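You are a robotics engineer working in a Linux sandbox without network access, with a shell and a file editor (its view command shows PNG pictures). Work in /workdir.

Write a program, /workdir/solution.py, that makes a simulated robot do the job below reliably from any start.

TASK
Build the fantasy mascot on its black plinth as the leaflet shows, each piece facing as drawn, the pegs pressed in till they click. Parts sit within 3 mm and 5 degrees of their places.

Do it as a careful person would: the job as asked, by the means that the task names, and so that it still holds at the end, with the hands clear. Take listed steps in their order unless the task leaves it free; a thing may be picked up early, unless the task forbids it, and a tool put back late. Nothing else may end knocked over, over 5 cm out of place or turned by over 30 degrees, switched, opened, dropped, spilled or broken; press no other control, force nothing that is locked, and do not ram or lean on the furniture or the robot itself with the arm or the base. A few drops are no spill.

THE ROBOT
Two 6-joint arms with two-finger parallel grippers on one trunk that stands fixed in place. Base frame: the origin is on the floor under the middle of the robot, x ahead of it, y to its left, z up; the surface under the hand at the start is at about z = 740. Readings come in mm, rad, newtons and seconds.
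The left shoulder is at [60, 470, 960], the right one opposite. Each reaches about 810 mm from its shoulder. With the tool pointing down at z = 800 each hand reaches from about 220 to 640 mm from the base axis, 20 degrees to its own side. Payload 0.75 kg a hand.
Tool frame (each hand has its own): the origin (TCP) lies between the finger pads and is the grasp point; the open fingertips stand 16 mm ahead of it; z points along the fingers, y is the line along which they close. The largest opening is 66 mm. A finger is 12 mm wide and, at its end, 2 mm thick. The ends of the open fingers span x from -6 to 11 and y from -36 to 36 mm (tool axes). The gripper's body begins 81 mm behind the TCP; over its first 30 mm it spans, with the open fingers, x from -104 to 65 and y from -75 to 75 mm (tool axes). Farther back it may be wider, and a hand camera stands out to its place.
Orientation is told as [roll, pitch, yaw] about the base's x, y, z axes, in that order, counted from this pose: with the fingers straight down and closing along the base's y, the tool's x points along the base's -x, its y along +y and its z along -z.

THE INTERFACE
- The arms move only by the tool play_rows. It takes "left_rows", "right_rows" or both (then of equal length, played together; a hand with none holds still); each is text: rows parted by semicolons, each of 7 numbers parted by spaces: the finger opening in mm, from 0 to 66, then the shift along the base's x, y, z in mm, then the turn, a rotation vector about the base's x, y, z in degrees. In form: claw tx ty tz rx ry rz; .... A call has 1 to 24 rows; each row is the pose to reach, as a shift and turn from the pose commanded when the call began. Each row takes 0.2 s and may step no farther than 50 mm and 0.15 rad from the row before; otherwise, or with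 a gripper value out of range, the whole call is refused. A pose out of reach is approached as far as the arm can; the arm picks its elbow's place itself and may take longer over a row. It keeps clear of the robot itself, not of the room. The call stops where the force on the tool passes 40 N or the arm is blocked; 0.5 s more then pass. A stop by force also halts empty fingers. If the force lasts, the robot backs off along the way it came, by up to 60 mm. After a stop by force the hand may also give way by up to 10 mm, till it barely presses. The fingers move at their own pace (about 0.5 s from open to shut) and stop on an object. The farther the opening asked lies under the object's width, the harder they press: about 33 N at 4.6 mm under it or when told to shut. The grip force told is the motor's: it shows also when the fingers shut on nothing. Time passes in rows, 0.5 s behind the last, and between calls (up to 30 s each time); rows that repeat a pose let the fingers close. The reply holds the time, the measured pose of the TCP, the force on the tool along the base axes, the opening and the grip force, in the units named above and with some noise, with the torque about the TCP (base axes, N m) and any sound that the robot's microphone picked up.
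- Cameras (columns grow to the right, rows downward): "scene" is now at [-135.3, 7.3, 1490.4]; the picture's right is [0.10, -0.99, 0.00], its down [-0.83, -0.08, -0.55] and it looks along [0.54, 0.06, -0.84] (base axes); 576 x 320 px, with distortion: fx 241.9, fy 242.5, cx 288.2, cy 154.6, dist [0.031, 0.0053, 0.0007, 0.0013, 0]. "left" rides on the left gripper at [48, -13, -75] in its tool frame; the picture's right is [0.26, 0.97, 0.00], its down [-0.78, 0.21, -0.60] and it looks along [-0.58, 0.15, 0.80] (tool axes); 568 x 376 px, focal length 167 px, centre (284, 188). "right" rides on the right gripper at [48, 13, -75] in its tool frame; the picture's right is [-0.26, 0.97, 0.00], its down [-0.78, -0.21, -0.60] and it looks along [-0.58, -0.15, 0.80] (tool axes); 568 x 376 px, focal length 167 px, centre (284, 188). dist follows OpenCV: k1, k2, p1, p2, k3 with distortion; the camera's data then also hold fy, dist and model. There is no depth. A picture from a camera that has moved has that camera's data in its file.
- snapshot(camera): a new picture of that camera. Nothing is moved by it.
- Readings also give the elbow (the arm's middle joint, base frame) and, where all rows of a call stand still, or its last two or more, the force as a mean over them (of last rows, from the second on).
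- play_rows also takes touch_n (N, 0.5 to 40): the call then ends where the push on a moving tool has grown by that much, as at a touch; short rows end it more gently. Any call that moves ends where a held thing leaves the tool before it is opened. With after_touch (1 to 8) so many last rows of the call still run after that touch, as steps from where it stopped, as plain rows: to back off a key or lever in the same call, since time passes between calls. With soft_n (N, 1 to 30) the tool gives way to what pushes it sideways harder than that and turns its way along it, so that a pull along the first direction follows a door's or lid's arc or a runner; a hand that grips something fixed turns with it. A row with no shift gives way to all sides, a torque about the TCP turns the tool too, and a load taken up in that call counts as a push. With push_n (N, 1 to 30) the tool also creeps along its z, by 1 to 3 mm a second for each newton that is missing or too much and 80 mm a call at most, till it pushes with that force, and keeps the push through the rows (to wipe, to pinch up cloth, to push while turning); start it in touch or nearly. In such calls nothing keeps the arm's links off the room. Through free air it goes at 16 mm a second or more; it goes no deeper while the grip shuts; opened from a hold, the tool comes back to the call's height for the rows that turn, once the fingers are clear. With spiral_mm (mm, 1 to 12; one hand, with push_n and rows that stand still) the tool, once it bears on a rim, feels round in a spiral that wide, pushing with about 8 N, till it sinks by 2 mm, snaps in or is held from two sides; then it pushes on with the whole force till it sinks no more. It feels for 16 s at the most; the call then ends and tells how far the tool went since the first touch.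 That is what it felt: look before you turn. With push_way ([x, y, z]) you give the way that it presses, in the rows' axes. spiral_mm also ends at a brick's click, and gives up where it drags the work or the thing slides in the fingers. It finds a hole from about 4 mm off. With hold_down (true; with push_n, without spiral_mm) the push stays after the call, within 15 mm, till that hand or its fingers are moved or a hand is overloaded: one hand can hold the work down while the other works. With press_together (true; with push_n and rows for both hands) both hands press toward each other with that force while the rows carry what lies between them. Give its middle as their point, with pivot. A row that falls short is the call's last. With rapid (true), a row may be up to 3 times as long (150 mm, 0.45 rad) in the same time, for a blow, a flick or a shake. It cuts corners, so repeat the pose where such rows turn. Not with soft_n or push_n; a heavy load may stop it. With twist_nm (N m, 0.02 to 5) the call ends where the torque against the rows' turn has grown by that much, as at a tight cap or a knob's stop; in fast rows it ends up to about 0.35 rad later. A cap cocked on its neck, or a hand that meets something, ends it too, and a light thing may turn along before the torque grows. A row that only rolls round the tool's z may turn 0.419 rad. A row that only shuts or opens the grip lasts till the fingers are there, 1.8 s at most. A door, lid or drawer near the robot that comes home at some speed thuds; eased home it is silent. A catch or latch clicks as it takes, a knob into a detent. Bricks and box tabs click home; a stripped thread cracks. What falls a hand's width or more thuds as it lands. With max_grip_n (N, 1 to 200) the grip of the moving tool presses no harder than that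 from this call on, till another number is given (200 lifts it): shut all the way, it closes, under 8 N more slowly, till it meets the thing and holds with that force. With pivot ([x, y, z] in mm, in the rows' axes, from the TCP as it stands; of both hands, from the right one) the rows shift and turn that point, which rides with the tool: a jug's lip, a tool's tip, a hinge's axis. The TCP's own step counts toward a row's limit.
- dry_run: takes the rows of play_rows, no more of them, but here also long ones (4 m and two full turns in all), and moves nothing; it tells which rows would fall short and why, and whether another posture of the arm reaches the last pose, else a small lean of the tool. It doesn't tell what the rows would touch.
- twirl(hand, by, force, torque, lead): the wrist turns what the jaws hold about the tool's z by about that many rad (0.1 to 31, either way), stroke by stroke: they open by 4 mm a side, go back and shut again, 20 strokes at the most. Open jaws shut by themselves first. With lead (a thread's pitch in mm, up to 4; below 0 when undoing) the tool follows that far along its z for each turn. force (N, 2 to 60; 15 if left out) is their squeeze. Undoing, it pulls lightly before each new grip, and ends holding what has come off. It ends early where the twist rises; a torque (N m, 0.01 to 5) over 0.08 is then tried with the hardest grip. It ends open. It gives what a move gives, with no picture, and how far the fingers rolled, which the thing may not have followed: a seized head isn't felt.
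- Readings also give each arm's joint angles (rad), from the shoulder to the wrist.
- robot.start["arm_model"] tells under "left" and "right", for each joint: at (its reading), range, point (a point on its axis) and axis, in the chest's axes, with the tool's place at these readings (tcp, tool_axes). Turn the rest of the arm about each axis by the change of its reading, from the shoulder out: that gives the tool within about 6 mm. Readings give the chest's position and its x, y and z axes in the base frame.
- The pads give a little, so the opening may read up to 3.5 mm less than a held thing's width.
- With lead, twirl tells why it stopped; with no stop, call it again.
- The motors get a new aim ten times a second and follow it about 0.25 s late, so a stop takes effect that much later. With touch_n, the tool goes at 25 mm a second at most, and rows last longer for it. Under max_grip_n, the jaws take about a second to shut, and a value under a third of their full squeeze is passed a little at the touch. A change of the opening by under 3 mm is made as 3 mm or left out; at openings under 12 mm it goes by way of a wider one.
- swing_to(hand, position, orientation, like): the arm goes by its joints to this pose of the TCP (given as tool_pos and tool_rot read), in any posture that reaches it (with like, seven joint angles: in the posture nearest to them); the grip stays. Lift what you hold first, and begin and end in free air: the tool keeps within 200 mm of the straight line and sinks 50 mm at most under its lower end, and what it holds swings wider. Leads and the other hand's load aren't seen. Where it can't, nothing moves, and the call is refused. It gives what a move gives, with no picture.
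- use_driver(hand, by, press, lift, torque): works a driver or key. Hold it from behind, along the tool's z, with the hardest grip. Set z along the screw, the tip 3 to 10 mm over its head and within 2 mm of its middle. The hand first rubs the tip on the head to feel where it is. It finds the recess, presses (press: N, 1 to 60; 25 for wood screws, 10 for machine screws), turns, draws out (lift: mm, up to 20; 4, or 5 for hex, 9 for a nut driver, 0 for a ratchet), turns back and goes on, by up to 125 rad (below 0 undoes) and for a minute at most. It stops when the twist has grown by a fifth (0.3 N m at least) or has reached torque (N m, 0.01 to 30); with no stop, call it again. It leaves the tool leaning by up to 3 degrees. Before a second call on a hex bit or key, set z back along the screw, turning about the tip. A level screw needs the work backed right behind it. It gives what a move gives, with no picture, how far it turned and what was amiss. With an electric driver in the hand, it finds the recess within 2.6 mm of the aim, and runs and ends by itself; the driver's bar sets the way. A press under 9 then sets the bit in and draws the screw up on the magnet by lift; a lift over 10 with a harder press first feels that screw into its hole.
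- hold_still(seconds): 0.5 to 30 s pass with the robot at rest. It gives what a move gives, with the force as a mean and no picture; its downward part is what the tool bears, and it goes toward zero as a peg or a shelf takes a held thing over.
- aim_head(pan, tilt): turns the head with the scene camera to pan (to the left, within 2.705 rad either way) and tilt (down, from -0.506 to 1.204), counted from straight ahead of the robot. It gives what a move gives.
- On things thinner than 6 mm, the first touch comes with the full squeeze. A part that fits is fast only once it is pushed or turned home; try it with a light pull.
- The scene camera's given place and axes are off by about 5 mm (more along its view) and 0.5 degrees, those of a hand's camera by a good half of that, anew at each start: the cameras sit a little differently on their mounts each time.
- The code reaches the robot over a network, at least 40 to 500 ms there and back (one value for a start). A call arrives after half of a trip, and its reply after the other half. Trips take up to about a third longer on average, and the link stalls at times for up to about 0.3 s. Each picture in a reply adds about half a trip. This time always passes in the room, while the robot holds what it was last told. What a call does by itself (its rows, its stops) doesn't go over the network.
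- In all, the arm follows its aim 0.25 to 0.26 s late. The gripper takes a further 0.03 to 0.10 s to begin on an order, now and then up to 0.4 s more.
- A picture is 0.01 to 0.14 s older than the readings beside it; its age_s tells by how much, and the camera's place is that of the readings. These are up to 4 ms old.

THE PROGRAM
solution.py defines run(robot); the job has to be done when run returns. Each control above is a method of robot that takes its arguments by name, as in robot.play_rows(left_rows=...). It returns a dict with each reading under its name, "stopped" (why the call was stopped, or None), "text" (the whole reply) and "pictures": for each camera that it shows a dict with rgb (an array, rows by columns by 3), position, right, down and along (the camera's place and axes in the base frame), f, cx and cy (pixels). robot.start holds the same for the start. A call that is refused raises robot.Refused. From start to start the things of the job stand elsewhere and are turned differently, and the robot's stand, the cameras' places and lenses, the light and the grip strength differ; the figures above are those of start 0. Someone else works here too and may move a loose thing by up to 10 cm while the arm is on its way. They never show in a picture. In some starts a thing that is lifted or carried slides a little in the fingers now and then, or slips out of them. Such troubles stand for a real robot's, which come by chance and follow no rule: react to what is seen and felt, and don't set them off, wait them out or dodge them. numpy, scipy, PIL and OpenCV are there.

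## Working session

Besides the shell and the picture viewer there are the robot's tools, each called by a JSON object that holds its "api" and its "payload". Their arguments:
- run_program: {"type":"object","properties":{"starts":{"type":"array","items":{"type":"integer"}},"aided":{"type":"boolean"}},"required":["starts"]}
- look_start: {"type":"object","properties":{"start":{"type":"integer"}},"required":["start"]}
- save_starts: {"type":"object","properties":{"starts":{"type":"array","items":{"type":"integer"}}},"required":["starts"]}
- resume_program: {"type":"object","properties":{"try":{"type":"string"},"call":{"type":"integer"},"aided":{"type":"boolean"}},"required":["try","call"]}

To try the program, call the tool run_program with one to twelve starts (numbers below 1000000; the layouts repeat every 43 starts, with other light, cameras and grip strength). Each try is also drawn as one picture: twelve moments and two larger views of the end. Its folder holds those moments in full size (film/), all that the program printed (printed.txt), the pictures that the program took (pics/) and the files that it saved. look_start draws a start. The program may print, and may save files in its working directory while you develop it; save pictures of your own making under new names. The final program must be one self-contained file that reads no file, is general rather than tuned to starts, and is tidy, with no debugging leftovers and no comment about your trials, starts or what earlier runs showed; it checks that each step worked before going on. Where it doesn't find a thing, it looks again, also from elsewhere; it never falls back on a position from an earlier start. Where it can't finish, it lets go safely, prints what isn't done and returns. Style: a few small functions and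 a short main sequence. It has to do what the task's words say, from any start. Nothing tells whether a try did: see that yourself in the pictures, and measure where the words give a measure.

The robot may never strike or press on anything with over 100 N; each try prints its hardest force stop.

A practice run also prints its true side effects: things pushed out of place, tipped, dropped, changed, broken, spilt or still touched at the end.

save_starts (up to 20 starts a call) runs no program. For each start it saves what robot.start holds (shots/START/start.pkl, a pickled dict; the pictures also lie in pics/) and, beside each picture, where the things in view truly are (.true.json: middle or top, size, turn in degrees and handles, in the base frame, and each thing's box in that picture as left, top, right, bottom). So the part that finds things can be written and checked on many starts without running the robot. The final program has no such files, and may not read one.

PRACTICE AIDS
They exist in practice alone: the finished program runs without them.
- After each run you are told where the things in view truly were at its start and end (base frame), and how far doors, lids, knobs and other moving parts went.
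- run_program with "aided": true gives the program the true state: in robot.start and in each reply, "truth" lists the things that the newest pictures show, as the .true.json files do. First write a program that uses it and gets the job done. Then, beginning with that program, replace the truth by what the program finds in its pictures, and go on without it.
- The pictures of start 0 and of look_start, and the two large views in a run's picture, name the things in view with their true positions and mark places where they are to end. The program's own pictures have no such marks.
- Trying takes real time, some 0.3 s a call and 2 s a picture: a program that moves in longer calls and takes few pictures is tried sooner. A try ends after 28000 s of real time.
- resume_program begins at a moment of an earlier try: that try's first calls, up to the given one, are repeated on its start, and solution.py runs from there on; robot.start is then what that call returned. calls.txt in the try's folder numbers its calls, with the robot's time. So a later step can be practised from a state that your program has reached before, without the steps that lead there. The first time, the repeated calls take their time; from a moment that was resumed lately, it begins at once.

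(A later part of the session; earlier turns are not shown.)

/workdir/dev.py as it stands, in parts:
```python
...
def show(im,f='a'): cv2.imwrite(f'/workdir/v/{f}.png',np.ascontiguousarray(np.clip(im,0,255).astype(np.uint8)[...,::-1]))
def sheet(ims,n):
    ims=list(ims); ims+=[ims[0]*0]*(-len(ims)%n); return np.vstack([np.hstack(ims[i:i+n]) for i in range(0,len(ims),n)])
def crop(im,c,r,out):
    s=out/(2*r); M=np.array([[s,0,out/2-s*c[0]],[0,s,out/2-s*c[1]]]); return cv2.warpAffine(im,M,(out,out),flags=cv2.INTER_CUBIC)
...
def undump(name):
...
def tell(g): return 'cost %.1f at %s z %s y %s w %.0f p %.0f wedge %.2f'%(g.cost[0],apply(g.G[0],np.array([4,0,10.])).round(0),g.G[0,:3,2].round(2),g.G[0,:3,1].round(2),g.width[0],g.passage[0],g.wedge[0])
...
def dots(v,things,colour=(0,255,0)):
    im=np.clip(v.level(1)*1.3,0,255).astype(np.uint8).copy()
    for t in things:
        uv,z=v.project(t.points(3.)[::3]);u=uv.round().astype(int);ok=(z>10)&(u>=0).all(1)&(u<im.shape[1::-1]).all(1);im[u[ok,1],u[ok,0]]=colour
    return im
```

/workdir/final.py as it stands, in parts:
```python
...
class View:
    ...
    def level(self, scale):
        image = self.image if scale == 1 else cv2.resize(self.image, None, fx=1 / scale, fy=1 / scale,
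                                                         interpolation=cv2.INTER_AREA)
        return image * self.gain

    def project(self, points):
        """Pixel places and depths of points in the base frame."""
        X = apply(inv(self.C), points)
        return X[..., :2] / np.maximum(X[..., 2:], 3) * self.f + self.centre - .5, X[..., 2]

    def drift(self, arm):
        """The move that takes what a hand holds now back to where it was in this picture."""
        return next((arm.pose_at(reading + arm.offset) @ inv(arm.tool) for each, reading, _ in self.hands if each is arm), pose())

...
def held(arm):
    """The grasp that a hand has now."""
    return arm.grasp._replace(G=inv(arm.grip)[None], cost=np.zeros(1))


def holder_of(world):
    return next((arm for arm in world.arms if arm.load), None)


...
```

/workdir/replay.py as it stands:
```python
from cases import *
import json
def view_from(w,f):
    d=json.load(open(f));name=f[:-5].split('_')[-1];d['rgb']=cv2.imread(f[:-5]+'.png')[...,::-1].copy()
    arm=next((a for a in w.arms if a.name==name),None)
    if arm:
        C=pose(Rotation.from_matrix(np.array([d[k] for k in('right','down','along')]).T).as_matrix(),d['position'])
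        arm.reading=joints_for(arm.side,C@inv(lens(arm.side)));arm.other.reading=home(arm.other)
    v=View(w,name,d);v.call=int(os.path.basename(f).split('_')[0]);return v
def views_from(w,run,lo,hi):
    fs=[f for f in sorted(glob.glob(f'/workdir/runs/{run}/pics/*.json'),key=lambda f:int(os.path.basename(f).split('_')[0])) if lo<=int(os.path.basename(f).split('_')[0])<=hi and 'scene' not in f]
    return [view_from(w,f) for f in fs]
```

View /workdir/v/a.png

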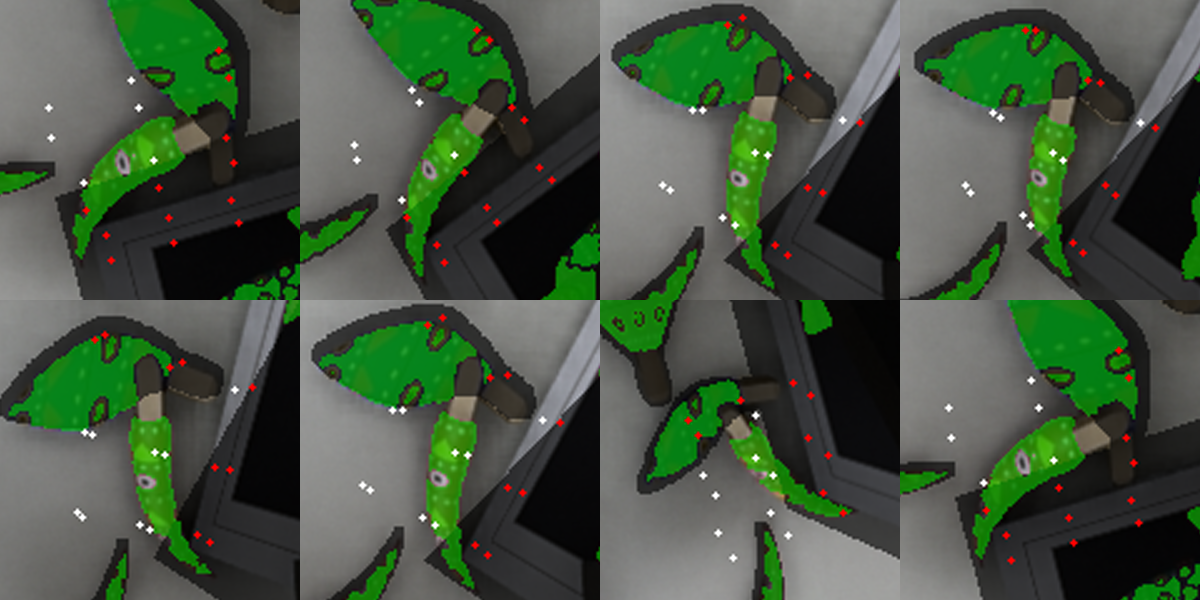

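```bash
cd /workdir; cat src/q_seat.py
```

```text
# ---------------------------------------------------------------- seating a piece


def depth_of(kind):
    """How deep a piece's joint goes."""
    pegs = part_of(kind).get('pegs')
    return -pegs[0][3] if pegs else 12


def joint_of(kind):
    return np.array(JOINTS.get(kind, (0, 0, 0)), float)


def assembly(world):
    return [world.plinth] + [thing for thing in world.things if thing.seated]


def hosts_of(world, seat):
    """The things to go by in seating a piece."""
    legs = [thing for thing in assembly(world) if seat.kind == 'body' and thing.kind.endswith('leg')]
    return [host_of(world, seat)] + legs


def showing(obstacles, cameras, things, joint, reach):
    """How large the things' surfaces within about a reach of a joint show in cameras."""
    points = np.vstack([thing.points(2.) for thing in things])
    normals = np.vstack([cloud(thing.kind, 2.)[1] @ thing.T[:3, :3].T for thing in things])
    worth = norm(normals) / (reach ** 2 + norm(points - joint) ** 2) ** 2
    chosen = RANDOM.choice(len(points), 24, p=worth / worth.sum())
    points, normals = points[chosen], unit(normals[chosen])
    x, y, z = np.moveaxis(apply(inv(cameras), points), -1, 0)
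    rays, steps = unit(cameras[:, None, :3, 3] - points), np.cumsum(np.linspace(4, 9, 16))
    sizes = np.maximum((rays * normals).sum(-1), 0) * (np.abs(y + .58 * z) < .5 * z) * (np.abs(x) < 1.6 * z) * (130 / z) ** 2
    i, j = np.nonzero(sizes)
    lines = (points + 3 * normals)[j, None] + rays[i, j, None] * steps[:, None]
    sizes[i, j] *= obstacles.gaps(np.dstack([lines, np.tile(1.5 + steps / 25, (len(i), 1))]), 1) > 0
    return sizes.mean(1)


def watch(world, arm, groups, joint, views):
    """A picture that shows groups of things round a joint well, from another side than the given views; None if there is no way."""
    obstacles = Obstacles(world, [], [arm.other])
    for distances, count in (((115, 190), 4000), ((130, 300), 15000)):
        q, sight = (found[:250] for found in viewpoints(obstacles, arm, joint + 5 * UP, distances, .1, count))
        if len(q) < 15 and count < 5000 or not len(q):
            continue
        cameras = arm.pose_at(q) @ arm.lens
        costs = .02 * effort(q, arm.q) + sum(1.5 * (sight @ unit(joint - view.C[:3, 3])) ** 2 for view in views)
        for things, reach in product(groups, (15, 70)):
            costs -= .5 * np.log(showing(obstacles, cameras, things, joint, reach) + .01)
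        for i in np.argsort(costs)[:6]:
            way = route(obstacles, arm, q[i])
            if way is not None:
                say('  watch', len(q), costs[i].round(1), sight[i].round(2))  # DEV
                arm.trim = np.zeros(6)
                with suppress(Stopped):
                    follow({arm: way}, still=True)
                return snapshot(world, arm.name)


def is_level(thing):
    return thing.kind in ('plinth', 'body')


def spread_of(host):
    return 3, (.001, .001, .01) if is_level(host) else .015


def move_mascot(world, moved, before):
    """Lets the rest of the mascot follow parts that have moved; small ones tell nothing of its turn."""
    T = moved[0].T
    move = pose(spin(2, turn_of(T[:3, :3] @ before[:3, :3].T)[2] * is_level(moved[0])), T[:3, 3]) @ shift(*-before[:3, 3])
    for other in assembly(world):
        if other not in moved:
            other.T = move @ other.T


def match_host(world, host, views):
    before = host.T
    found = match(host, views, (1.5, .005), spread_of(host), shift(*host.middle), [12, 12, 1, 0, 0, .1])
    move_mascot(world, [host], before)
    return found


def measure(world, thing, hosts, views):
    """Fits a piece and what it goes on to views. Tells whether both match; if not, their poses are kept."""
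    holder, pair = holder_of(world), [thing] + hosts
    for again in (False, True):
        before = [each.T for each in pair]
        result = fit([[thing], hosts], views, [(2, .04), spread_of(hosts[0])], (2, 1.4, 1, 1, .7, .7, .7),
                     sways(views, holder), holder=holder)
        say('  measure', result.misfit, result.pixels, 'piece', change(before[0], thing.T), 'host', change(before[1], hosts[0].T))  # DEV
        found = matched(result, .48 if again else .38)
        if found.all():
            move_mascot(world, hosts + [thing], before[1])
            break
        for each, T in zip(pair, before):
            each.T = T
        if again or result.pixels.min() < 60:
            break
        if not found[1]:
            match_host(world, hosts[0], views)
        if not found[0]:
            match(thing, views, sways(views, holder), (2.5, .1), *leeway(holder, thing), holder)
    if holder:
        holder.grip = inv(holder.tool) @ thing.T
    return found.all()


def sight_joint(world, thing, seat, views, arms):
    """Measures a piece against its seat, with a new picture by each of the arms in turn till both match."""
    hosts, joint = hosts_of(world, seat), apply(goal_of(world, seat), joint_of(seat.kind)) + 4 * UP
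    for arm in arms:
        view = watch(world, arm, [[thing], hosts], joint, [view for view in views if view.arm is arm])
        views += [view] if view else []
        if len(views) > 2 and measure(world, thing, hosts, views):
            return True
    return False


def pushing(arm, point, force):
    """By how much the aims must lead the joints for the hand to push at a point with a force."""
    return jacobian(arm.side, arm.q, point)[:3].T @ force / 1000 / STIFFNESS


def offset_of(thing, goal):
    """Where the end of a piece's joint is, from where it belongs, and how the piece is turned."""
    T, tip = inv(goal) @ thing.T, joint_of(thing.kind) - depth_of(thing.kind) * UP
    return apply(T, tip) - tip, turn_of(T[:3, :3])


def line_up(arm, goal, height):
    """Steers the held piece to a height over a pose."""
    for count in range(7):
        off, turned = offset_of(arm.load, goal)
        say('    off', off.round(2), np.degrees(turned).round(1))  # DEV
        if norm(off[:2]) < .5 + .1 * count and abs(off[2] - height) < 2.2 and norm(turned) < .02:
            break
        steer(arm, goal @ shift(z=height) @ inv(arm.grip))


def entered(thing, goal):
    off = offset_of(thing, goal)[0]
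    return off[2] < depth_of(thing.kind) - 3 and norm(off[:2]) < 2.5


def lower_in(arm, goal):
    """Lowers the held piece toward a pose, and again if the arm strayed. Tells whether it went in."""
    depth = depth_of(arm.load.kind)
    for _ in range(2):
        line_up(arm, goal, depth + 4)
        glide(arm, goal @ shift(z=.45 * depth) @ inv(arm.grip), pace=.12)
        off = offset_of(arm.load, goal)[0]
        say('  in?', entered(arm.load, goal), off.round(1), arm.force)  # DEV
        if entered(arm.load, goal):
            return True
        glide(arm, shift(z=depth + 6 - off[2]) @ arm.tool, pace=.2, still=True)
        if norm(off[:2]) < .8:
            break
    return False


def insert(world, arm, seat):
    """Puts the held piece's joint into its seat."""
    thing, depth, goal, clicks = arm.load, depth_of(seat.kind), goal_of(world, seat), world.clicks
    q = arm.joints_for(goal @ pose(p=np.outer([depth + 12, 0], UP)) @ inv(arm.grip))
    make_room(world, arm, *q)
    travel(world, arm, q[0], still=True)
    for attempt in range(7):
        check_hold(arm)
        if not sight_joint(world, thing, seat, [snapshot(world, arm.name)], [arm.other] * 4):
            raise Trouble('the %s or its seat is not to be seen' % seat.kind)
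        goal = goal_of(world, seat)
        if lower_in(arm, goal @ pose(p=spin(2, 2.4 * attempt)[0] * .3 * attempt)):
            glide(arm, goal @ shift(z=1) @ inv(arm.grip), pace=.15, still=True)
            say('  down', *offset_of(thing, goal))  # DEV
            measure(world, thing, hosts_of(world, seat), both_views(world))
            say('  seen', *offset_of(thing, goal_of(world, seat)))  # DEV
            if world.clicks > clicks or entered(thing, goal_of(world, seat)):
                thing.seated = True
                return
            glide(arm, shift(z=depth + 8) @ arm.tool, pace=.2, still=True)
    raise Trouble('the %s did not find its hole' % seat.kind)


def push_way(world, seat, point):
    """The way to push from a point: toward the joint, but not so that the body rocks on its legs."""
    joint = apply(goal_of(world, seat), joint_of(seat.kind) - 7 * UP)
    point, joint = apply(inv(world.plinth.T), np.array([point, joint]))
    slopes = np.mgrid[-.4:.41:.02, -.4:.41:.02].reshape(2, -1).T
    at_joint, at_legs = (point[:2] + slopes * (point[2] - z) for z in (joint[2], 58))
    costs = (norm(slopes) / .25) ** 2 + (norm(at_joint - joint[:2]) / 6) ** 2 * (seat.kind != 'body')
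    costs += (norm(np.maximum(np.abs(at_legs) - [42, 17], 0)) / 12) ** 2 * (seat.host != 'plinth')
    return world.plinth.T[:3, :3] @ np.r_[slopes[costs.argmin()], -1]


def press(world, arm, seat, T, point, most):
    """Pushes from the tool's pose T, harder and harder, till it clicks or the fingers begin to slide."""
    rest, clicks, opening = resting_aim(arm, arm.joints_for(T)), world.clicks, arm.opening
    way, give = push_way(world, seat, point), 4.5 + .045 * max(point[2] - DECK - 58, 0)
    for force in np.r_[5, 9, 12:most + 1:2]:
        reply = play({arm: np.linspace(arm.aim, rest + pushing(arm, point, force * way), 3)[1:]}, rest=0)
        if force < 10:
            start = arm.tool
        moved = apply(arm.tool @ inv(start), point) - point
        say('    press', force, moved.round(1), np.degrees(turn_of(arm.tool[:3, :3] @ T[:3, :3].T)).round(1), arm.force, arm.opening)  # DEV
        if cut_short(reply) or world.clicks > clicks or norm(moved * [1, 1, 1.7]) > give or arm.opening < opening - .6:
            break
    say('  PRESSED', force, 'of', round(most), way.round(2), moved.round(1), arm.force, round(arm.opening - opening, 1), world.clicks - clicks)  # DEV
    play({arm: np.linspace(arm.aim, resting_aim(arm, arm.q), 4)[1:]})


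def release(world, arm):
    let_go(arm, crowding(Obstacles(world, [arm.load]), arm, held(arm), arm.load.T)[1][0])


def press_held(world, arm, seat):
    """Presses the held piece in, as hard as its grasp will bear."""
    goal = goal_of(world, seat)
    T = goal @ shift(z=offset_of(arm.load, goal)[0][2]) @ inv(arm.grip)
    press(world, arm, seat, T, apply(arm.tool, np.array([PAD_MIDDLE, 0, 8])), np.clip(20 + 45 * arm.grasp.wedge[0], 12, 34))


def best_of(options):
    """The arm with the best of its grasps, and that grasp."""
    arm = min(options, key=lambda arm: options[arm].cost.min(initial=np.inf))
    if not len(options[arm].cost):
        raise Trouble('no hand can get at the piece')
    return arm, options[arm].take([options[arm].cost.argmin()])


def sight_seated(world, arm, thing, seat):
    """Measures by one hand's camera where a seated piece and the rest of the mascot are."""
    group, view = [thing] + hosts_of(world, seat), snapshot(world, arm.name)
    before = [each.T for each in group]
    result = fit([group], [view], [(3, (.002, .002, .01))], (3, 2, 1.4, 1, 1, .7), (.3, .002))
    say('  seated', result.misfit, result.pixels, change(before[0], thing.T))  # DEV
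    if not matched(result, .5):
        for each, T in zip(group, before):
            each.T = T
        raise Trouble('the %s is not where it was' % thing.kind)
    move_mascot(world, group, before[0])


def press_anew(world, thing, seat, tried):
    """Takes a piece that stands loose in its seat where it widens under the fingers, and presses again."""
    grasps, obstacles = unlike(grasps_of(thing.kind), tried), Obstacles(world, [thing])
    grasps = grasps.plus((np.clip(.3 - grasps.wedge, 0, .6) / .15) ** 2)
    arm, grasp = best_of({arm: seatable(obstacles, arm, thing.kind, grasps, thing.T, 200) for arm in world.arms})
    say('  ANEW', arm.name, tell(grasp))  # DEV
    tried.append(grasp.G[0])
    come_to(world, arm, thing, grasp)
    sight_seated(world, arm, thing, seat)
    take_hold(arm, thing, grasp)
    fit_load(arm, [snapshot(world, arm.name)])
    press_held(world, arm, seat)
    release(world, arm)


def poke(world, thing, seat, spot):
    """Presses on top of a piece with the shut fingertips."""
    points, obstacles = cloud(thing.kind, 1.)[0], Obstacles(world, [thing])
    pokes = fingertips(np.tile([*spot, points[norm(points[:, :2] - spot) < 6, 2].max()], (800, 1)))
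    options = {arm: pokes.plus(strain(arm, pokes, thing.T)).varied(60) for arm in world.arms}
    arm, way = best_of({arm: found.plus(crowding(obstacles, arm, found, thing.T)[0]) for arm, found in options.items()})
    say('  POKE', arm.name, spot, tell(way))  # DEV
    come_to(world, arm, thing, way)
    sight_seated(world, arm, thing, seat)
    T = thing.T @ way.G[0]
    for _ in range(2):
        steer(arm, T @ shift(z=-8))
    glide(arm, T, pace=.1)
    press(world, arm, seat, T, apply(T, np.array([PAD_MIDDLE, 0, 16])), 30)
    glide(arm, T @ shift(z=-BACK))
```

```bash
cd /workdir; cat src/p_hands.py
```

```text
# ---------------------------------------------------------------- picking up and handing over


def set_claw(arm, opening):
    arm.claw = float(opening)
    play({arm: [arm.aim]})


def steer(arm, T, pace=.3):
    """Moves the tool to a pose, and learns from what is left of the error."""
    glide(arm, T, pace=pace, still=True)
    arm.trim = arm.trim + min(.35, 2 / norm(T[:3, 3] - arm.tool[:3, 3])) * (arm.joints_for(T) - arm.q)


def take_hold(arm, thing, grasp):
    """Goes in from the pose behind a grasp and shuts the fingers on the piece."""
    def error(back):
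        return norm(apply(inv(thing.T @ grasp.G[0]), arm.tool[:3, 3]) + back * UP)

    for _ in range(4):
        steer(arm, thing.T @ grasp.G[0] @ shift(z=-10), .4)
        if error(10) < 1.2:
            break
    for _ in range(2):
        glide(arm, thing.T @ grasp.G[0], pace=.2, still=True)
        say('  at grasp', change(thing.T @ grasp.G[0], arm.tool), arm.force)  # DEV
        if error(0) < 1.3:
            break
    else:
        play({arm: [resting_aim(arm, arm.q)]})
    opening, grip = arm.claw, inv(arm.tool) @ thing.T
    if error(0) < 7:
        set_claw(arm, 0)
    say('  shut', thing.kind, arm.opening, grasp.width)  # DEV
    if arm.claw or not max(grasp.width[0] - 7, 2) < arm.opening < grasp.width[0] + 6:
        let_go(arm, opening)
        raise Trouble('the fingers missed the %s' % thing.kind)
    grip[1, 3] += grasp.G[0, :3, 1] @ (inv(grip)[:3, 3] - grasp.G[0, :3, 3])
    arm.load, arm.grip, arm.grasp = thing, about_pads(.8 * grasp.skew[0]) @ grip, grasp


def let_go(arm, opening):
    arm.load = None
    set_claw(arm, opening)
    glide(arm, arm.tool @ shift(z=-12), arm.tool @ shift(z=-BACK), pace=.3)


def held(arm):
    """The grasp that a hand has now."""
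    return arm.grasp._replace(G=inv(arm.grip)[None], cost=np.zeros(1))


def holder_of(world):
    return next((arm for arm in world.arms if arm.load), None)


def both_views(world):
    return [snapshot(world, name) for name in SIDES]


def matched(result, limit):
    return (result.misfit < limit) & (result.pixels > 60)


def match(thing, views, sway, spread, pivot, scatter, holder=None):
    """Fits a thing to views. If that fails, poses scattered about a pivot are tried. Tells whether it matches."""
    start, fronts = thing.T, [view.front([thing]) for view in views]
    result = fit([[thing]], views, [spread], (3, 2, 1.4, 1.4, 1, 1, .7), sway, fronts, holder)
    say('  match', thing.kind, result.misfit, result.pixels, change(inv(pivot) @ start, inv(pivot) @ thing.T))  # DEV
    if matched(result, .4):
        return True
    moves = pivot @ step_pose(RANDOM.uniform(-1, 1, (40, 6)) * scatter) @ inv(pivot)
    trials = [Thing(thing.kind, T) for T in (thing.T, start, *moves @ start)]
    for grains, kept in (((3, 3, 2), 8), ((2, 1.4, 1.4), 2), ((1, 1, 1, .7, .7), 1)):
        results = [fit([[trial]], views, [(6, np.minimum(5 * np.array(spread[1]), .2))], grains, sway, fronts, holder)
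                   for trial in trials]
        seen = np.array([result.pixels[0] for result in results])
        order = np.argsort([result.misfit[0] for result in results] + (seen < .4 * np.median(seen)))
        trials, result = [trials[i] for i in order[:kept]], results[order[0]]
    say('  wide match', result.misfit, seen, change(inv(pivot) @ start, inv(pivot) @ trials[0].T))  # DEV
    thing.T = trials[0].T if matched(result, .45) else start
    return thing.T is not start


def leeway(arm, thing):
    """About what, and how far, a piece may have shifted and turned in a hand or on its own."""
    if arm:
        return arm.tool @ shift(PAD_MIDDLE, 0, 8), [10, 1, 10, .05, .6, .05]
    return shift(*thing.middle), [8, 8, 1, .03, .03, .3]


def sways(views, arm):
    """How far the cameras may be off, if one hand's camera is taken to be right."""
    return [(.3, .002) if view.arm is arm else (2.5, .007) if arm else (1.5, .005) for view in views]


def fit_load(arm, views):
    """Measures how a piece sits in a hand, where it may have slid or swung."""
    check_hold(arm)
    found = match(arm.load, views, sways(views, arm), (2.5, .1), *leeway(arm, arm.load), arm)
    arm.grip = inv(arm.tool) @ arm.load.T
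    return found


def come_to(world, arm, thing, grasp, floor=None):
    """Takes an open hand to the pose behind a grasp."""
    arm.claw = crowding(Obstacles(world, [thing]), arm, grasp, thing.T, floor)[1][0]
    q = arm.joints_for(thing.T @ grasp.G[0] @ pose(p=np.outer([-BACK, 0], UP)))
    make_room(world, arm, *q)
    travel(world, arm, q[0])


def come_to_loose(world, arm, thing, grasp):
    """Comes to a piece on the table, and measures from there how it lies."""
    come_to(world, arm, thing, grasp, floor_of(thing))
    if not match(thing, [snapshot(world, arm.name)], (.3, .001), (2, .04), *leeway(None, thing)):
        raise Trouble('the %s is not where it was' % thing.kind)


def grain(view, grid, racked):
    """The fine pattern that a picture shows on a grid of points in the racks' tops."""
    free = (racked & (view.sample(shrink(view.front(), 7), grid) > view.project(grid)[1] - 8)).astype(np.float32)
    seen = np.log(view.sample(view.level(1).mean(2), grid) + 10) * free
    return (blur(seen, 1) / (blur(free, 1) + 1e-3) - blur(seen, 4) / (blur(free, 4) + 1e-3)) * free


def draw_out(world, arm):
    """Wiggles the held piece out of a rack. If the rack comes along, it is set back."""
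    T, foot, before = arm.tool, lowest_of(arm.load), snapshot(world, arm.name)
    grid = np.dstack([*np.mgrid[-50.:51, -50:51] + foot[:2, None, None], np.full((101, 101), DECK - 2)])
    racked, height = in_rack(world, grid - 5 * UP), DECK + 8 - foot[2]
    pattern = grain(before, grid, racked)[4:-4, 4:-4]
    wiggles = [pose(spin(2, .06 * (-1) ** k), foot + .8 * spin(2, 2.1 * k)[0] + 2 * k * UP) @ shift(*-foot) @ T for k in range(7)]
    play({arm: [resting_aim(arm, arm.q)]})
    glide(arm, *wiggles, shift(z=height) @ T, pace=.15)
    after, rise = snapshot(world, arm.name), arm.tool[:3, 3] - T[:3, 3]
    stays, rises = (cv2.matchTemplate(grain(after, grid + moved, racked), pattern, cv2.TM_CCORR_NORMED).max() for moved in (0, rise))
    say('  DRAW', stays, rises, round(height - rise[2], 1), CLOCK[1], change(T, arm.tool), arm.force); dump((world, before, after, grid), 'draw_%d.pkl' % CLOCK[1])  # DEV
    if rises > stays + .12 or rise[2] < height - 5:
        kind = arm.load.kind
        glide(arm, T, pace=.1)
        let_go(arm, arm.grasp.passage[0] + 12)
        raise Trouble('the %s sticks in the rack' % kind)


def pick(world, thing, arm, grasp):
    racked = in_rack(world, lowest_of(thing))
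    come_to_loose(world, arm, thing, grasp)
    take_hold(arm, thing, grasp)
    if racked:
        draw_out(world, arm)
    glide(arm, shift(z=RISE - 20 * racked) @ arm.tool, pace=.25)
    fit_load(arm, [snapshot(world, arm.name)])


def meeting(world, giver, grasp):
    """Joint angles of both arms for a hand-over, the taker's still behind its grasp; None if there are none."""
    taker, count = giver.other, 6000
    tools = pose(Rotation.random(count, RANDOM).as_matrix(), RANDOM.uniform([290, -190, 810], [520, 190, 1020], (count, 3)))
    back = pose(p=np.outer([0, -BACK], UP))[:, None]
    a, b = giver.joints_for(tools @ back), taker.joints_for(tools @ giver.grip @ grasp.G[0] @ back)
    costs = short_of(np.minimum(slack(a), slack(b)).min(0), .35, .08, .1) + 1.5 * peril(tools[:, :3, 3]) + (
        effort(a[0], giver.q) + effort(b[1], taker.q)) / 12
    obstacles = Obstacles(world, [giver.load])
    for i in cheapest(costs, 80):
        ours, theirs = arm_balls(giver, a[0, i]), arm_balls(taker, b[0, i])
        if (min(obstacles.room(giver, a[:, i]).min(), obstacles.room(taker, b[:, i]).min()) > 24
                and min(between(ours[-6:], theirs), between(ours, theirs[-6:])) > 30):
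            return a[0, i], b[1, i]


def hand_over(world, giver, grasp, postures):
    taker, thing = giver.other, giver.load
    make_room(world, giver, postures[0])
    travel(world, giver, postures[0], still=True)
    taker.claw = min(grasp.passage[0] + 12, 66)
    travel(world, taker, postures[1], still=True)
    views = both_views(world)
    fit_load(giver, views)
    fit([[thing]], views, [(2, .02)], (1, .7, .7), sways(views, taker))
    take_hold(taker, thing, grasp)
    let_go(giver, np.clip(giver.grasp.passage[0] + 10, 12, 66))
    taker.note_pose(chain(taker.side, taker.reading)[0])
    fit_load(taker, both_views(world))


def bring(world, arm, goal, tried):
    """Hands the held piece over till it is in a grasp that can seat it. Returns the arm that has it then."""
    for hand_overs in (2, 1, 1, 0):
        obstacles, kind = Obstacles(world, [arm.load]), arm.load.kind
        stay = seatable(obstacles, arm, kind, held(arm), goal, 1).cost.min(initial=np.inf)
        say('  stay', stay)  # DEV
        if stay < HAND_OVER + 1.5 or stay < np.inf and not hand_overs:
            return arm
        options = unlike(takers(obstacles, arm.other, kind, goal, hand_overs), tried)
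        costs = clash(held(arm), options)[0] + options.cost
        say('  options', np.sort(costs)[:4])  # DEV
        for i in np.argsort(costs)[:min((costs < stay - 1).sum(), 8)]:
            postures = meeting(world, arm, options.take([i]))
            if postures:
                tried.append(options.G[i])
                hand_over(world, arm, options.take([i]), postures)
                arm = arm.other
                break
        else:
            if stay < np.inf:
                return arm
    raise Trouble('no grasp can seat the %s' % kind)


def room_at(obstacles, kind, poses, limit):
    return obstacles.gaps(placed(poses, piece_balls(kind)[::2]), limit, 0)


def sequel(world, obstacles, kind, poses):
    """For poses of a piece on the table, the drawback of taking it from there straight to its seat."""
    goal, costs = next(thing.T for thing in blueprint(world) if thing.kind == kind), np.full(len(poses), 30.)
    for arm in world.arms:
        grasps = seatable(obstacles, arm, kind, grasps_of(kind), goal, 100).varied(8)
        for i, cost in enumerate(grasps.cost):
            costs = np.minimum(costs, cost + strain(arm, grasps.take([i])._replace(G=poses @ grasps.G[i]), pose()))
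    return costs


def lay_down(world, arm):
    """Puts the held piece down on a free part of the table; a heavy one so that it needs no hand-over."""
    kind, obstacles, count = arm.load.kind, Obstacles(world, [arm.load]), 20000
    attitudes = rest_attitudes(kind)[:1 if kind in BALANCE else None]
    R = spin(2, RANDOM.uniform(-np.pi, np.pi, count)) @ RANDOM.choice(attitudes, count)
    heights = -(R[:, 2] @ hull_of(kind).T).min(1)
    places = np.c_[RANDOM.uniform(*world.extent, (count, 2)), TABLE + heights]
    poses = pose(R, places - R @ middle_of(kind))
    ways = held(arm).take(np.zeros(count, int))._replace(G=poses @ inv(arm.grip))
    reach = norm(places[:, :2] - [60, 470 * arm.side])
    ways = ways.plus(strain(arm, ways, pose()) + heights / 4 + ((reach - 400) / 150) ** 2 + peril(places) / 2
                     + short_of(norm(places - world.plinth.middle), 230, 0, 50))
    ways = ways.plus(short_of(room_at(obstacles, kind, ways.G @ arm.grip, 45), 45, 6, 15))
    if kind in BALANCE:
        ways = ways.plus(sequel(world, obstacles, kind, ways.G @ arm.grip))
    ways = ways.varied(100)
    way = best_of({arm: ways.plus(crowding(obstacles, arm, ways, pose())[0])})[1]
    say('  LAY', way.cost, describe(Thing(kind, way.G[0] @ arm.grip)))  # DEV
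    q = arm.joints_for(shift(z=RISE) @ way.G[0])
    make_room(world, arm, q)
    travel(world, arm, q)
    glide(arm, way.G[0], pace=.15)
    let_go(arm, crowding(obstacles, arm, way, pose())[1][0])
```

```bash
cd /workdir; ./lg 044_start45 2952 3160 "." 70 200 | cut -c1-200;  ./lg 044_start45 3350 3430 "." 40 200 | cut -c1-200
```

```text
[2952 542] red 3.5 [349. 558. 943. 1150.]
[2952 542] [597. -233. 750.] []
[2952 542] [597. -233. 750.] []
[2952 542] PUSHED [-22. -62. 0.] off [0. -0. 0.] mm [0. -0. 0.] deg left ear [549.4 -232. 745. ] yaw 110 tilt 99 low 738.6 False
[2952 544] PLAN left ear (31.2, -12, 23.8) right 2 burden 2.1 cost 11.2 at [7. -12. 24.] z [-0.98 0.13 0.13] y [-0.17 -0.87 -0.46] w 19 p 19 wedge 0.15 left ear [582.9 -238.5 747. ] yaw -133 tilt 104 
[2957 544] match left ear [0.286] [1149.] [-0.7 -0.2 -0.5] mm [-0.5 0.3 0.4] deg
[2964 544] at grasp [-0.2 0.6 -0.7] mm [0. 0.1 0.3] deg [-5.3 -2. -1.2]
[2966 544] shut left ear 15.6 [18.527]
[2968 544] match left ear [0.191] [2016.] [-3.1 -2.8 -1.9] mm [-9.4 -3.5 5.5] deg
[2968 544] stay inf
[2968 545] options [6.73 6.73 6.765 6.765]
[2980 547] match left ear [0.149] [2374.] [-0.4 0. -0.1] mm [-0.2 1.8 -0.9] deg
[2989 547] at grasp [-1.5 -0.8 0.2] mm [0.1 -0.1 0. ] deg [0.1 1.4 -1.2]
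[2991 547] at grasp [-1.5 -0.3 -0.3] mm [-0.1 -0.1 -0.1] deg [-1.9 9.7 -1.6]
[2994 547] shut left ear 5.0 [5.25]
[2997 547] match left ear [0.16] [1976.] [1.9 -1.2 -0.2] mm [0.5 0.2 -1. ] deg
[2997 547] stay inf
[2997 548] options [3.343 3.343 3.535 3.536]
[3013 549] match left ear [0.432] [1515.] [0.4 0.3 -0.1] mm [-1.1 1.7 -1.5] deg
[3013 549] wide match [0.478] [1529. 1532.] [0.5 0.7 -0.1] mm [-1.1 1.8 -1.8] deg
[3023 549] at grasp [0.7 0.3 0.9] mm [-0. 0.1 0.1] deg [3.1 0.7 -2.8]
[3024 549] shut left ear 4.4 [6.223]
[3027 550] match left ear [0.498] [1794.] [-0.7 1.8 -3.2] mm [-0.9 1.6 -1.5] deg
[3027 550] wide match [0.604] [1768. 1748.] [-0.6 2. -3.3] mm [-3.1 2.5 -2.7] deg
[3027 550] stay 0.1709805866085591
[3050 552] watch 250 2.6 [-0.29 -0.54 -0.79]
[3056 553] watch 250 2.8 [-0.5 -0.82 -0.28]
[3060 554] measure [0.892 0.335] [2947. 20714.] piece [-1.1 1.7 -1.9] mm [0.7 3.7 6.2] deg host [1. 2.3 0.7] mm [0.6 -0.5 -0.3] deg
[3060 555] match left ear [0.719] [3408.] [-1.2 1.7 -3.6] mm [-0.8 0.8 10. ] deg
[3060 556] wide match [0.847] [3311. 3303.] [-0.8 2.9 -3.7] mm [-2.4 1.5 12.5] deg
[3060 556] measure [0.892 0.335] [2947. 20714.] piece [-1.1 1.7 -1.9] mm [0.7 3.7 6.2] deg host [1. 2.3 0.7] mm [0.6 -0.5 -0.3] deg
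[3060 557] watch 250 3.7 [0.4 -0.89 -0.2 ]
[3073 558] measure [0.801 0.403] [3660. 34346.] piece [-0.9 1.4 -2.9] mm [0.6 4. 4.3] deg host [1.1 2.3 0.7] mm [0.7 -0.5 -0.5] deg
[3073 558] match head [0.258] [33814.] [0.3 0.8 -1.2] mm [0.5 -0.9 -0.3] deg
[3073 558] match left ear [0.63] [4054.] [-1. 1.4 -3.8] mm [-0.1 2.2 5.3] deg
[3073 560] wide match [0.779] [4082. 4108.] [-1.1 1.8 -4.3] mm [-4. 3.3 11.7] deg
[3073 561] measure [0.809 0.389] [3649. 34367.] piece [-0.9 1.4 -2.9] mm [0.6 4.1 4.2] deg host [0.8 1.6 1.9] mm [0.3 0.4 -0.1] deg
[3073 561] watch 250 4.4 [0.61 -0.77 -0.17]
[3081 562] measure [0.723 0.373] [4238. 40796.] piece [-0.9 1.3 -3.2] mm [-0.1 3.3 3.2] deg host [0.8 1.4 1.9] mm [0.2 0.4 -0.1] deg
[3081 563] match left ear [0.569] [4591.] [-0.9 1.6 -3.9] mm [-0.3 1.7 4.1] deg
[3081 565] wide match [0.506] [4495. 4565.] [-1.4 1. -4.2] mm [-0.4 1.1 5.1] deg
[3081 566] measure [0.723 0.373] [4238. 40796.] piece [-0.9 1.3 -3.2] mm [-0.1 3.3 3.2] deg host [0.8 1.4 1.9] mm [0.2 0.4 -0.1] deg
[3081 566] TROUBLE 1669 the left ear or its seat is not to be seen ['fill', 'place', 'insert']
[3110 568] match body [0.159] [12636.] [-0.5 1.1 1.2] mm [-0. -0. -0.1] deg
[3110 568] stay 0.17098058660855894
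[3122 570] watch 250 2.6 [0.4 -0.78 -0.48]
[3126 571] watch 250 2.4 [-0.18 -0.35 -0.92]
[3132 571] measure [0.819 0.284] [3150. 10834.] piece [-0.8 1.5 -1.4] mm [-0.1 6.5 5.1] deg host [1.3 -0.2 0.7] mm [0.1 0.2 0.1] deg
[3132 572] match left ear [0.783] [3616.] [-1.1 0.9 -4.6] mm [-1.7 3.7 4.3] deg
[3132 573] wide match [0.698] [3560. 3333.] [-2.1 -1.9 -7. ] mm [-8.6 7.8 -0.5] deg
[3132 573] measure [0.819 0.284] [3150. 10834.] piece [-0.8 1.5 -1.4] mm [-0.1 6.5 5.1] deg host [1.3 -0.2 0.7] mm [0.1 0.2 0.1] deg
[3132 574] watch 250 3.7 [-0.5 -0.71 -0.49]
[3139 575] measure [0.843 0.266] [4168. 21120.] piece [-0.8 1.5 -0.7] mm [1.1 6. 6.2] deg host [1.3 -0.1 0.6] mm [0. 0.2 0.1] deg
[3139 575] match left ear [0.868] [4784.] [-1.3 0.8 -4.6] mm [-0.7 2.4 8.2] deg
[3139 576] wide match [0.785] [5005. 4647.] [-1.6 1.6 -6.2] mm [-0.6 0.5 16.4] deg
[3139 577] measure [0.843 0.266] [4168. 21120.] piece [-0.8 1.5 -0.7] mm [1.1 6. 6.2] deg host [1.3 -0.1 0.6] mm [0. 0.2 0.1] deg
[3139 578] watch 250 4.2 [0.4 -0.91 -0.11]
[3151 579] measure [0.851 0.272] [4829. 32267.] piece [-0.9 1.5 -1.1] mm [1.5 6.2 5.8] deg host [1.3 -0.2 0.6] mm [0. 0. 0.] deg
[3151 579] match left ear [0.739] [5559.] [-1.2 0.7 -4.5] mm [0.2 3.4 6.2] deg
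[3151 581] wide match [0.475] [5147. 5110.] [-1.2 0.4 -5.3] mm [2.8 0.4 2.3] deg
[3151 582] measure [0.851 0.272] [4829. 32267.] piece [-0.9 1.5 -1.1] mm [1.5 6.2 5.8] deg host [1.3 -0.2 0.6] mm [0. 0. 0.] deg
[3151 582] TROUBLE 1691 the left ear or its seat is not to be seen ['fill', 'place', 'insert']
[3350 628] measure [0.9 0.257] [5010. 26753.] piece [-0.5 3.1 -1.3] mm [-0.2 6. 5.4] deg host [1.6 0.8 0.7] mm [-0.1 0.1 0.2] deg
[3350 628] match left ear [0.807] [5286.] [-0.6 3.3 -4.7] mm [1.8 1.5 6.4] deg
[3350 629] wide match [0.601] [4667. 4825.] [-1. 3. -5.4] mm [4.8 -2.1 7.4] deg
[3350 630] measure [0.9 0.257] [5010. 26753.] piece [-0.5 3.1 -1.3] mm [-0.2 6. 5.4] deg host [1.6 0.8 0.7] mm [-0.1 0.1 0.2] deg
[3350 630] TROUBLE 1753 the left ear or its seat is not to be seen ['fill', 'place', 'insert']
[3378 633] match body [0.162] [13701.] [-0.1 -0. -0. ] mm [-0. -0. -0.1] deg
[3378 633] stay 0.17098058660856374
[3391 635] watch 250 1.8 [-0.14 -0.56 -0.81]
[3397 635] watch 250 3.1 [-0.49 -0.69 -0.54]
[3401 636] measure [0.937 0.252] [3745. 12114.] piece [-0.9 2. 0.4] mm [5.1 5.1 5.6] deg host [1.7 0. 0.9] mm [0. 0.6 0.2] deg
[3401 636] match left ear [0.845] [4070.] [-0.9 2.5 -5.1] mm [1.6 1.8 3.5] deg
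[3401 637] wide match [0.632] [4025. 4052.] [-1.2 2.2 -5.5] mm [6.7 -0.9 4.9] deg
[3401 638] measure [0.937 0.252] [3745. 12114.] piece [-0.9 2. 0.4] mm [5.1 5.1 5.6] deg host [1.7 0. 0.9] mm [0. 0.6 0.2] deg
[3401 638] watch 250 3.4 [0.54 -0.81 -0.22]
[3410 639] measure [0.918 0.243] [4245. 16631.] piece [-0.8 2.2 0.4] mm [5.6 6.1 4.8] deg host [1.7 0.2 0.9] mm [-0.1 0.6 0.2] deg
[3410 639] match left ear [0.811] [4681.] [-1. 2.1 -5.1] mm [3.1 3. 2.6] deg
[3410 641] wide match [0.433] [4464. 4324.] [-1.3 2. -8.3] mm [6.4 -1. -0.6] deg
[3410 642] measure [0.439 0.189] [4342. 16470.] piece [0.1 0.3 2.7] mm [-0.7 -0.3 3.3] deg host [1.6 -0.5 0.8] mm [-0.1 0.6 0.1] deg
[3410 642] off [-1.79 3.85 22.43] [6.1 -1.6 2.5]
[3416 642] off [-0.46 -0.09 16.29] [-0. 0.1 0.1]
[3417 642] in? True [-1.5 0.1 4.8] [0.9 1.4 1.7]
[3419 642] down [-0.056 -0.159 2.086] [0.005 0.002 -0.001]
[3419 643] measure [0.721 0.179] [1381. 6702.] piece [-0.1 2.1 -0.5] mm [0.7 3.5 -0.4] deg host [0.3 0.5 -0.1] mm [0.1 -0.2 0.2] deg
[3419 643] match left ear [0.896] [1337.] [1. 3.7 -2.2] mm [2.6 -2.7 -5.3] deg
[3419 643] wide match [0.93] [1696. 2194.] [0.2 -4.6 -2.8] mm [-24.2 -0.9 20.1] deg
[3419 644] measure [0.721 0.179] [1381. 6702.] piece [-0.1 2.1 -0.5] mm [0.7 3.5 -0.4] deg host [0.3 0.5 -0.1] mm [0.1 -0.2 0.2] deg
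[3419 644] seen [-0.452 0.173 2.293] [0.003 0.001 -0.001]
[3423 644] press 5.0 [-0. 0. -0.] [0.4 0.2 -0.1] [1. 1.2 2.3] 3.3
[3424 644] press 9.0 [-0. -0. 0.] [0.5 0.3 -0.2] [-0.9 0.6 6.9] 3.3
[3425 644] TEXT 1781 play_rows ['heard: snap']
[3425 644] press 12.0 [-0. 0.5 -1. ] [0.5 0.5 0. ] [1. 9. 9.] 3.3
[3425 644] PRESSED 12.0 of 28 [0.01 -0.02 -1. ] [-0. 0.5 -1. ] [1. 9. 9.] 0.0 1
[3430 645] measure [0.171 0.248] [1740. 12319.] piece [-0.2 0.1 -0.9] mm [0.3 -0.5 -3.6] deg host [-0.2 0.2 -1.1] mm [0.2 -0.6 0.1] deg
[3430 645] SEAT left ear clicks 1 True [0.2 -0.1 -0.2] mm [0.1 0.1 -3.8] deg [31.4 -12.1 23.6]
[3430 653] PLAN left wing (-20.3, -17, 33) right 1 burden 2.4 cost 9.1 at [-0. 3. -11.] z [-0. -0.97 -0.26] y [1. -0. -0.] w 7 p 7 wedge 0.00 left wing [343.7 -427. 742.3] yaw 64 tilt 75 low 738.3
```

```bash
cd /workdir; cat > t_a.py <<'E'
from replay import *
import dev
dev.say=print
w,M,V=undump('runs/044_start45/trouble_1669.pkl')
arm=holder_of(w);t=arm.load;print(arm.name,arm.opening,tell(held(arm)),tell(arm.grasp))
ims=[]
for v in V[-10:]:
    T=t.T;t.T=v.drift(arm)@T if v.call>V[-6].call else T
    print(v.call,v.arm.name,[(a.name,o) for a,r,o in v.hands])
    uv,z=v.project(t.middle);r=50*v.f/z
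    ims+=[crop(np.clip(v.level(1)*1.3,0,255),uv,r,250),crop(dots(v,[t]),uv,r,250)];t.T=T
show(sheet(ims[8:],6))
E
python3 t_a.py
```

```text
right 4.2 cost 0.0 at [ 4.  0. 22.] z [0.06 0.97 0.22] y [-0.96 -0.    0.29] w 6 p 8 wedge 0.18 cost 3.3 at [ 4. -1. 23.] z [0.07 0.97 0.22] y [-0.96  0.    0.29] w 6 p 8 wedge 0.18
1639 right [('left', 4.8), ('right', 29.5)]
1643 left [('left', 4.8), ('right', 20.5)]
1644 right [('left', 4.8), ('right', 20.5)]
1653 left [('left', 15.8), ('right', 4.3)]
1654 right [('left', 15.8), ('right', 4.3)]
1660 right [('left', 15.8), ('right', 4.2)]
1662 left [('left', 15.8), ('right', 4.2)]
1664 left [('left', 15.8), ('right', 4.2)]
1667 left [('left', 15.8), ('right', 4.2)]
1669 left [('left', 15.8), ('right', 4.2)]
```

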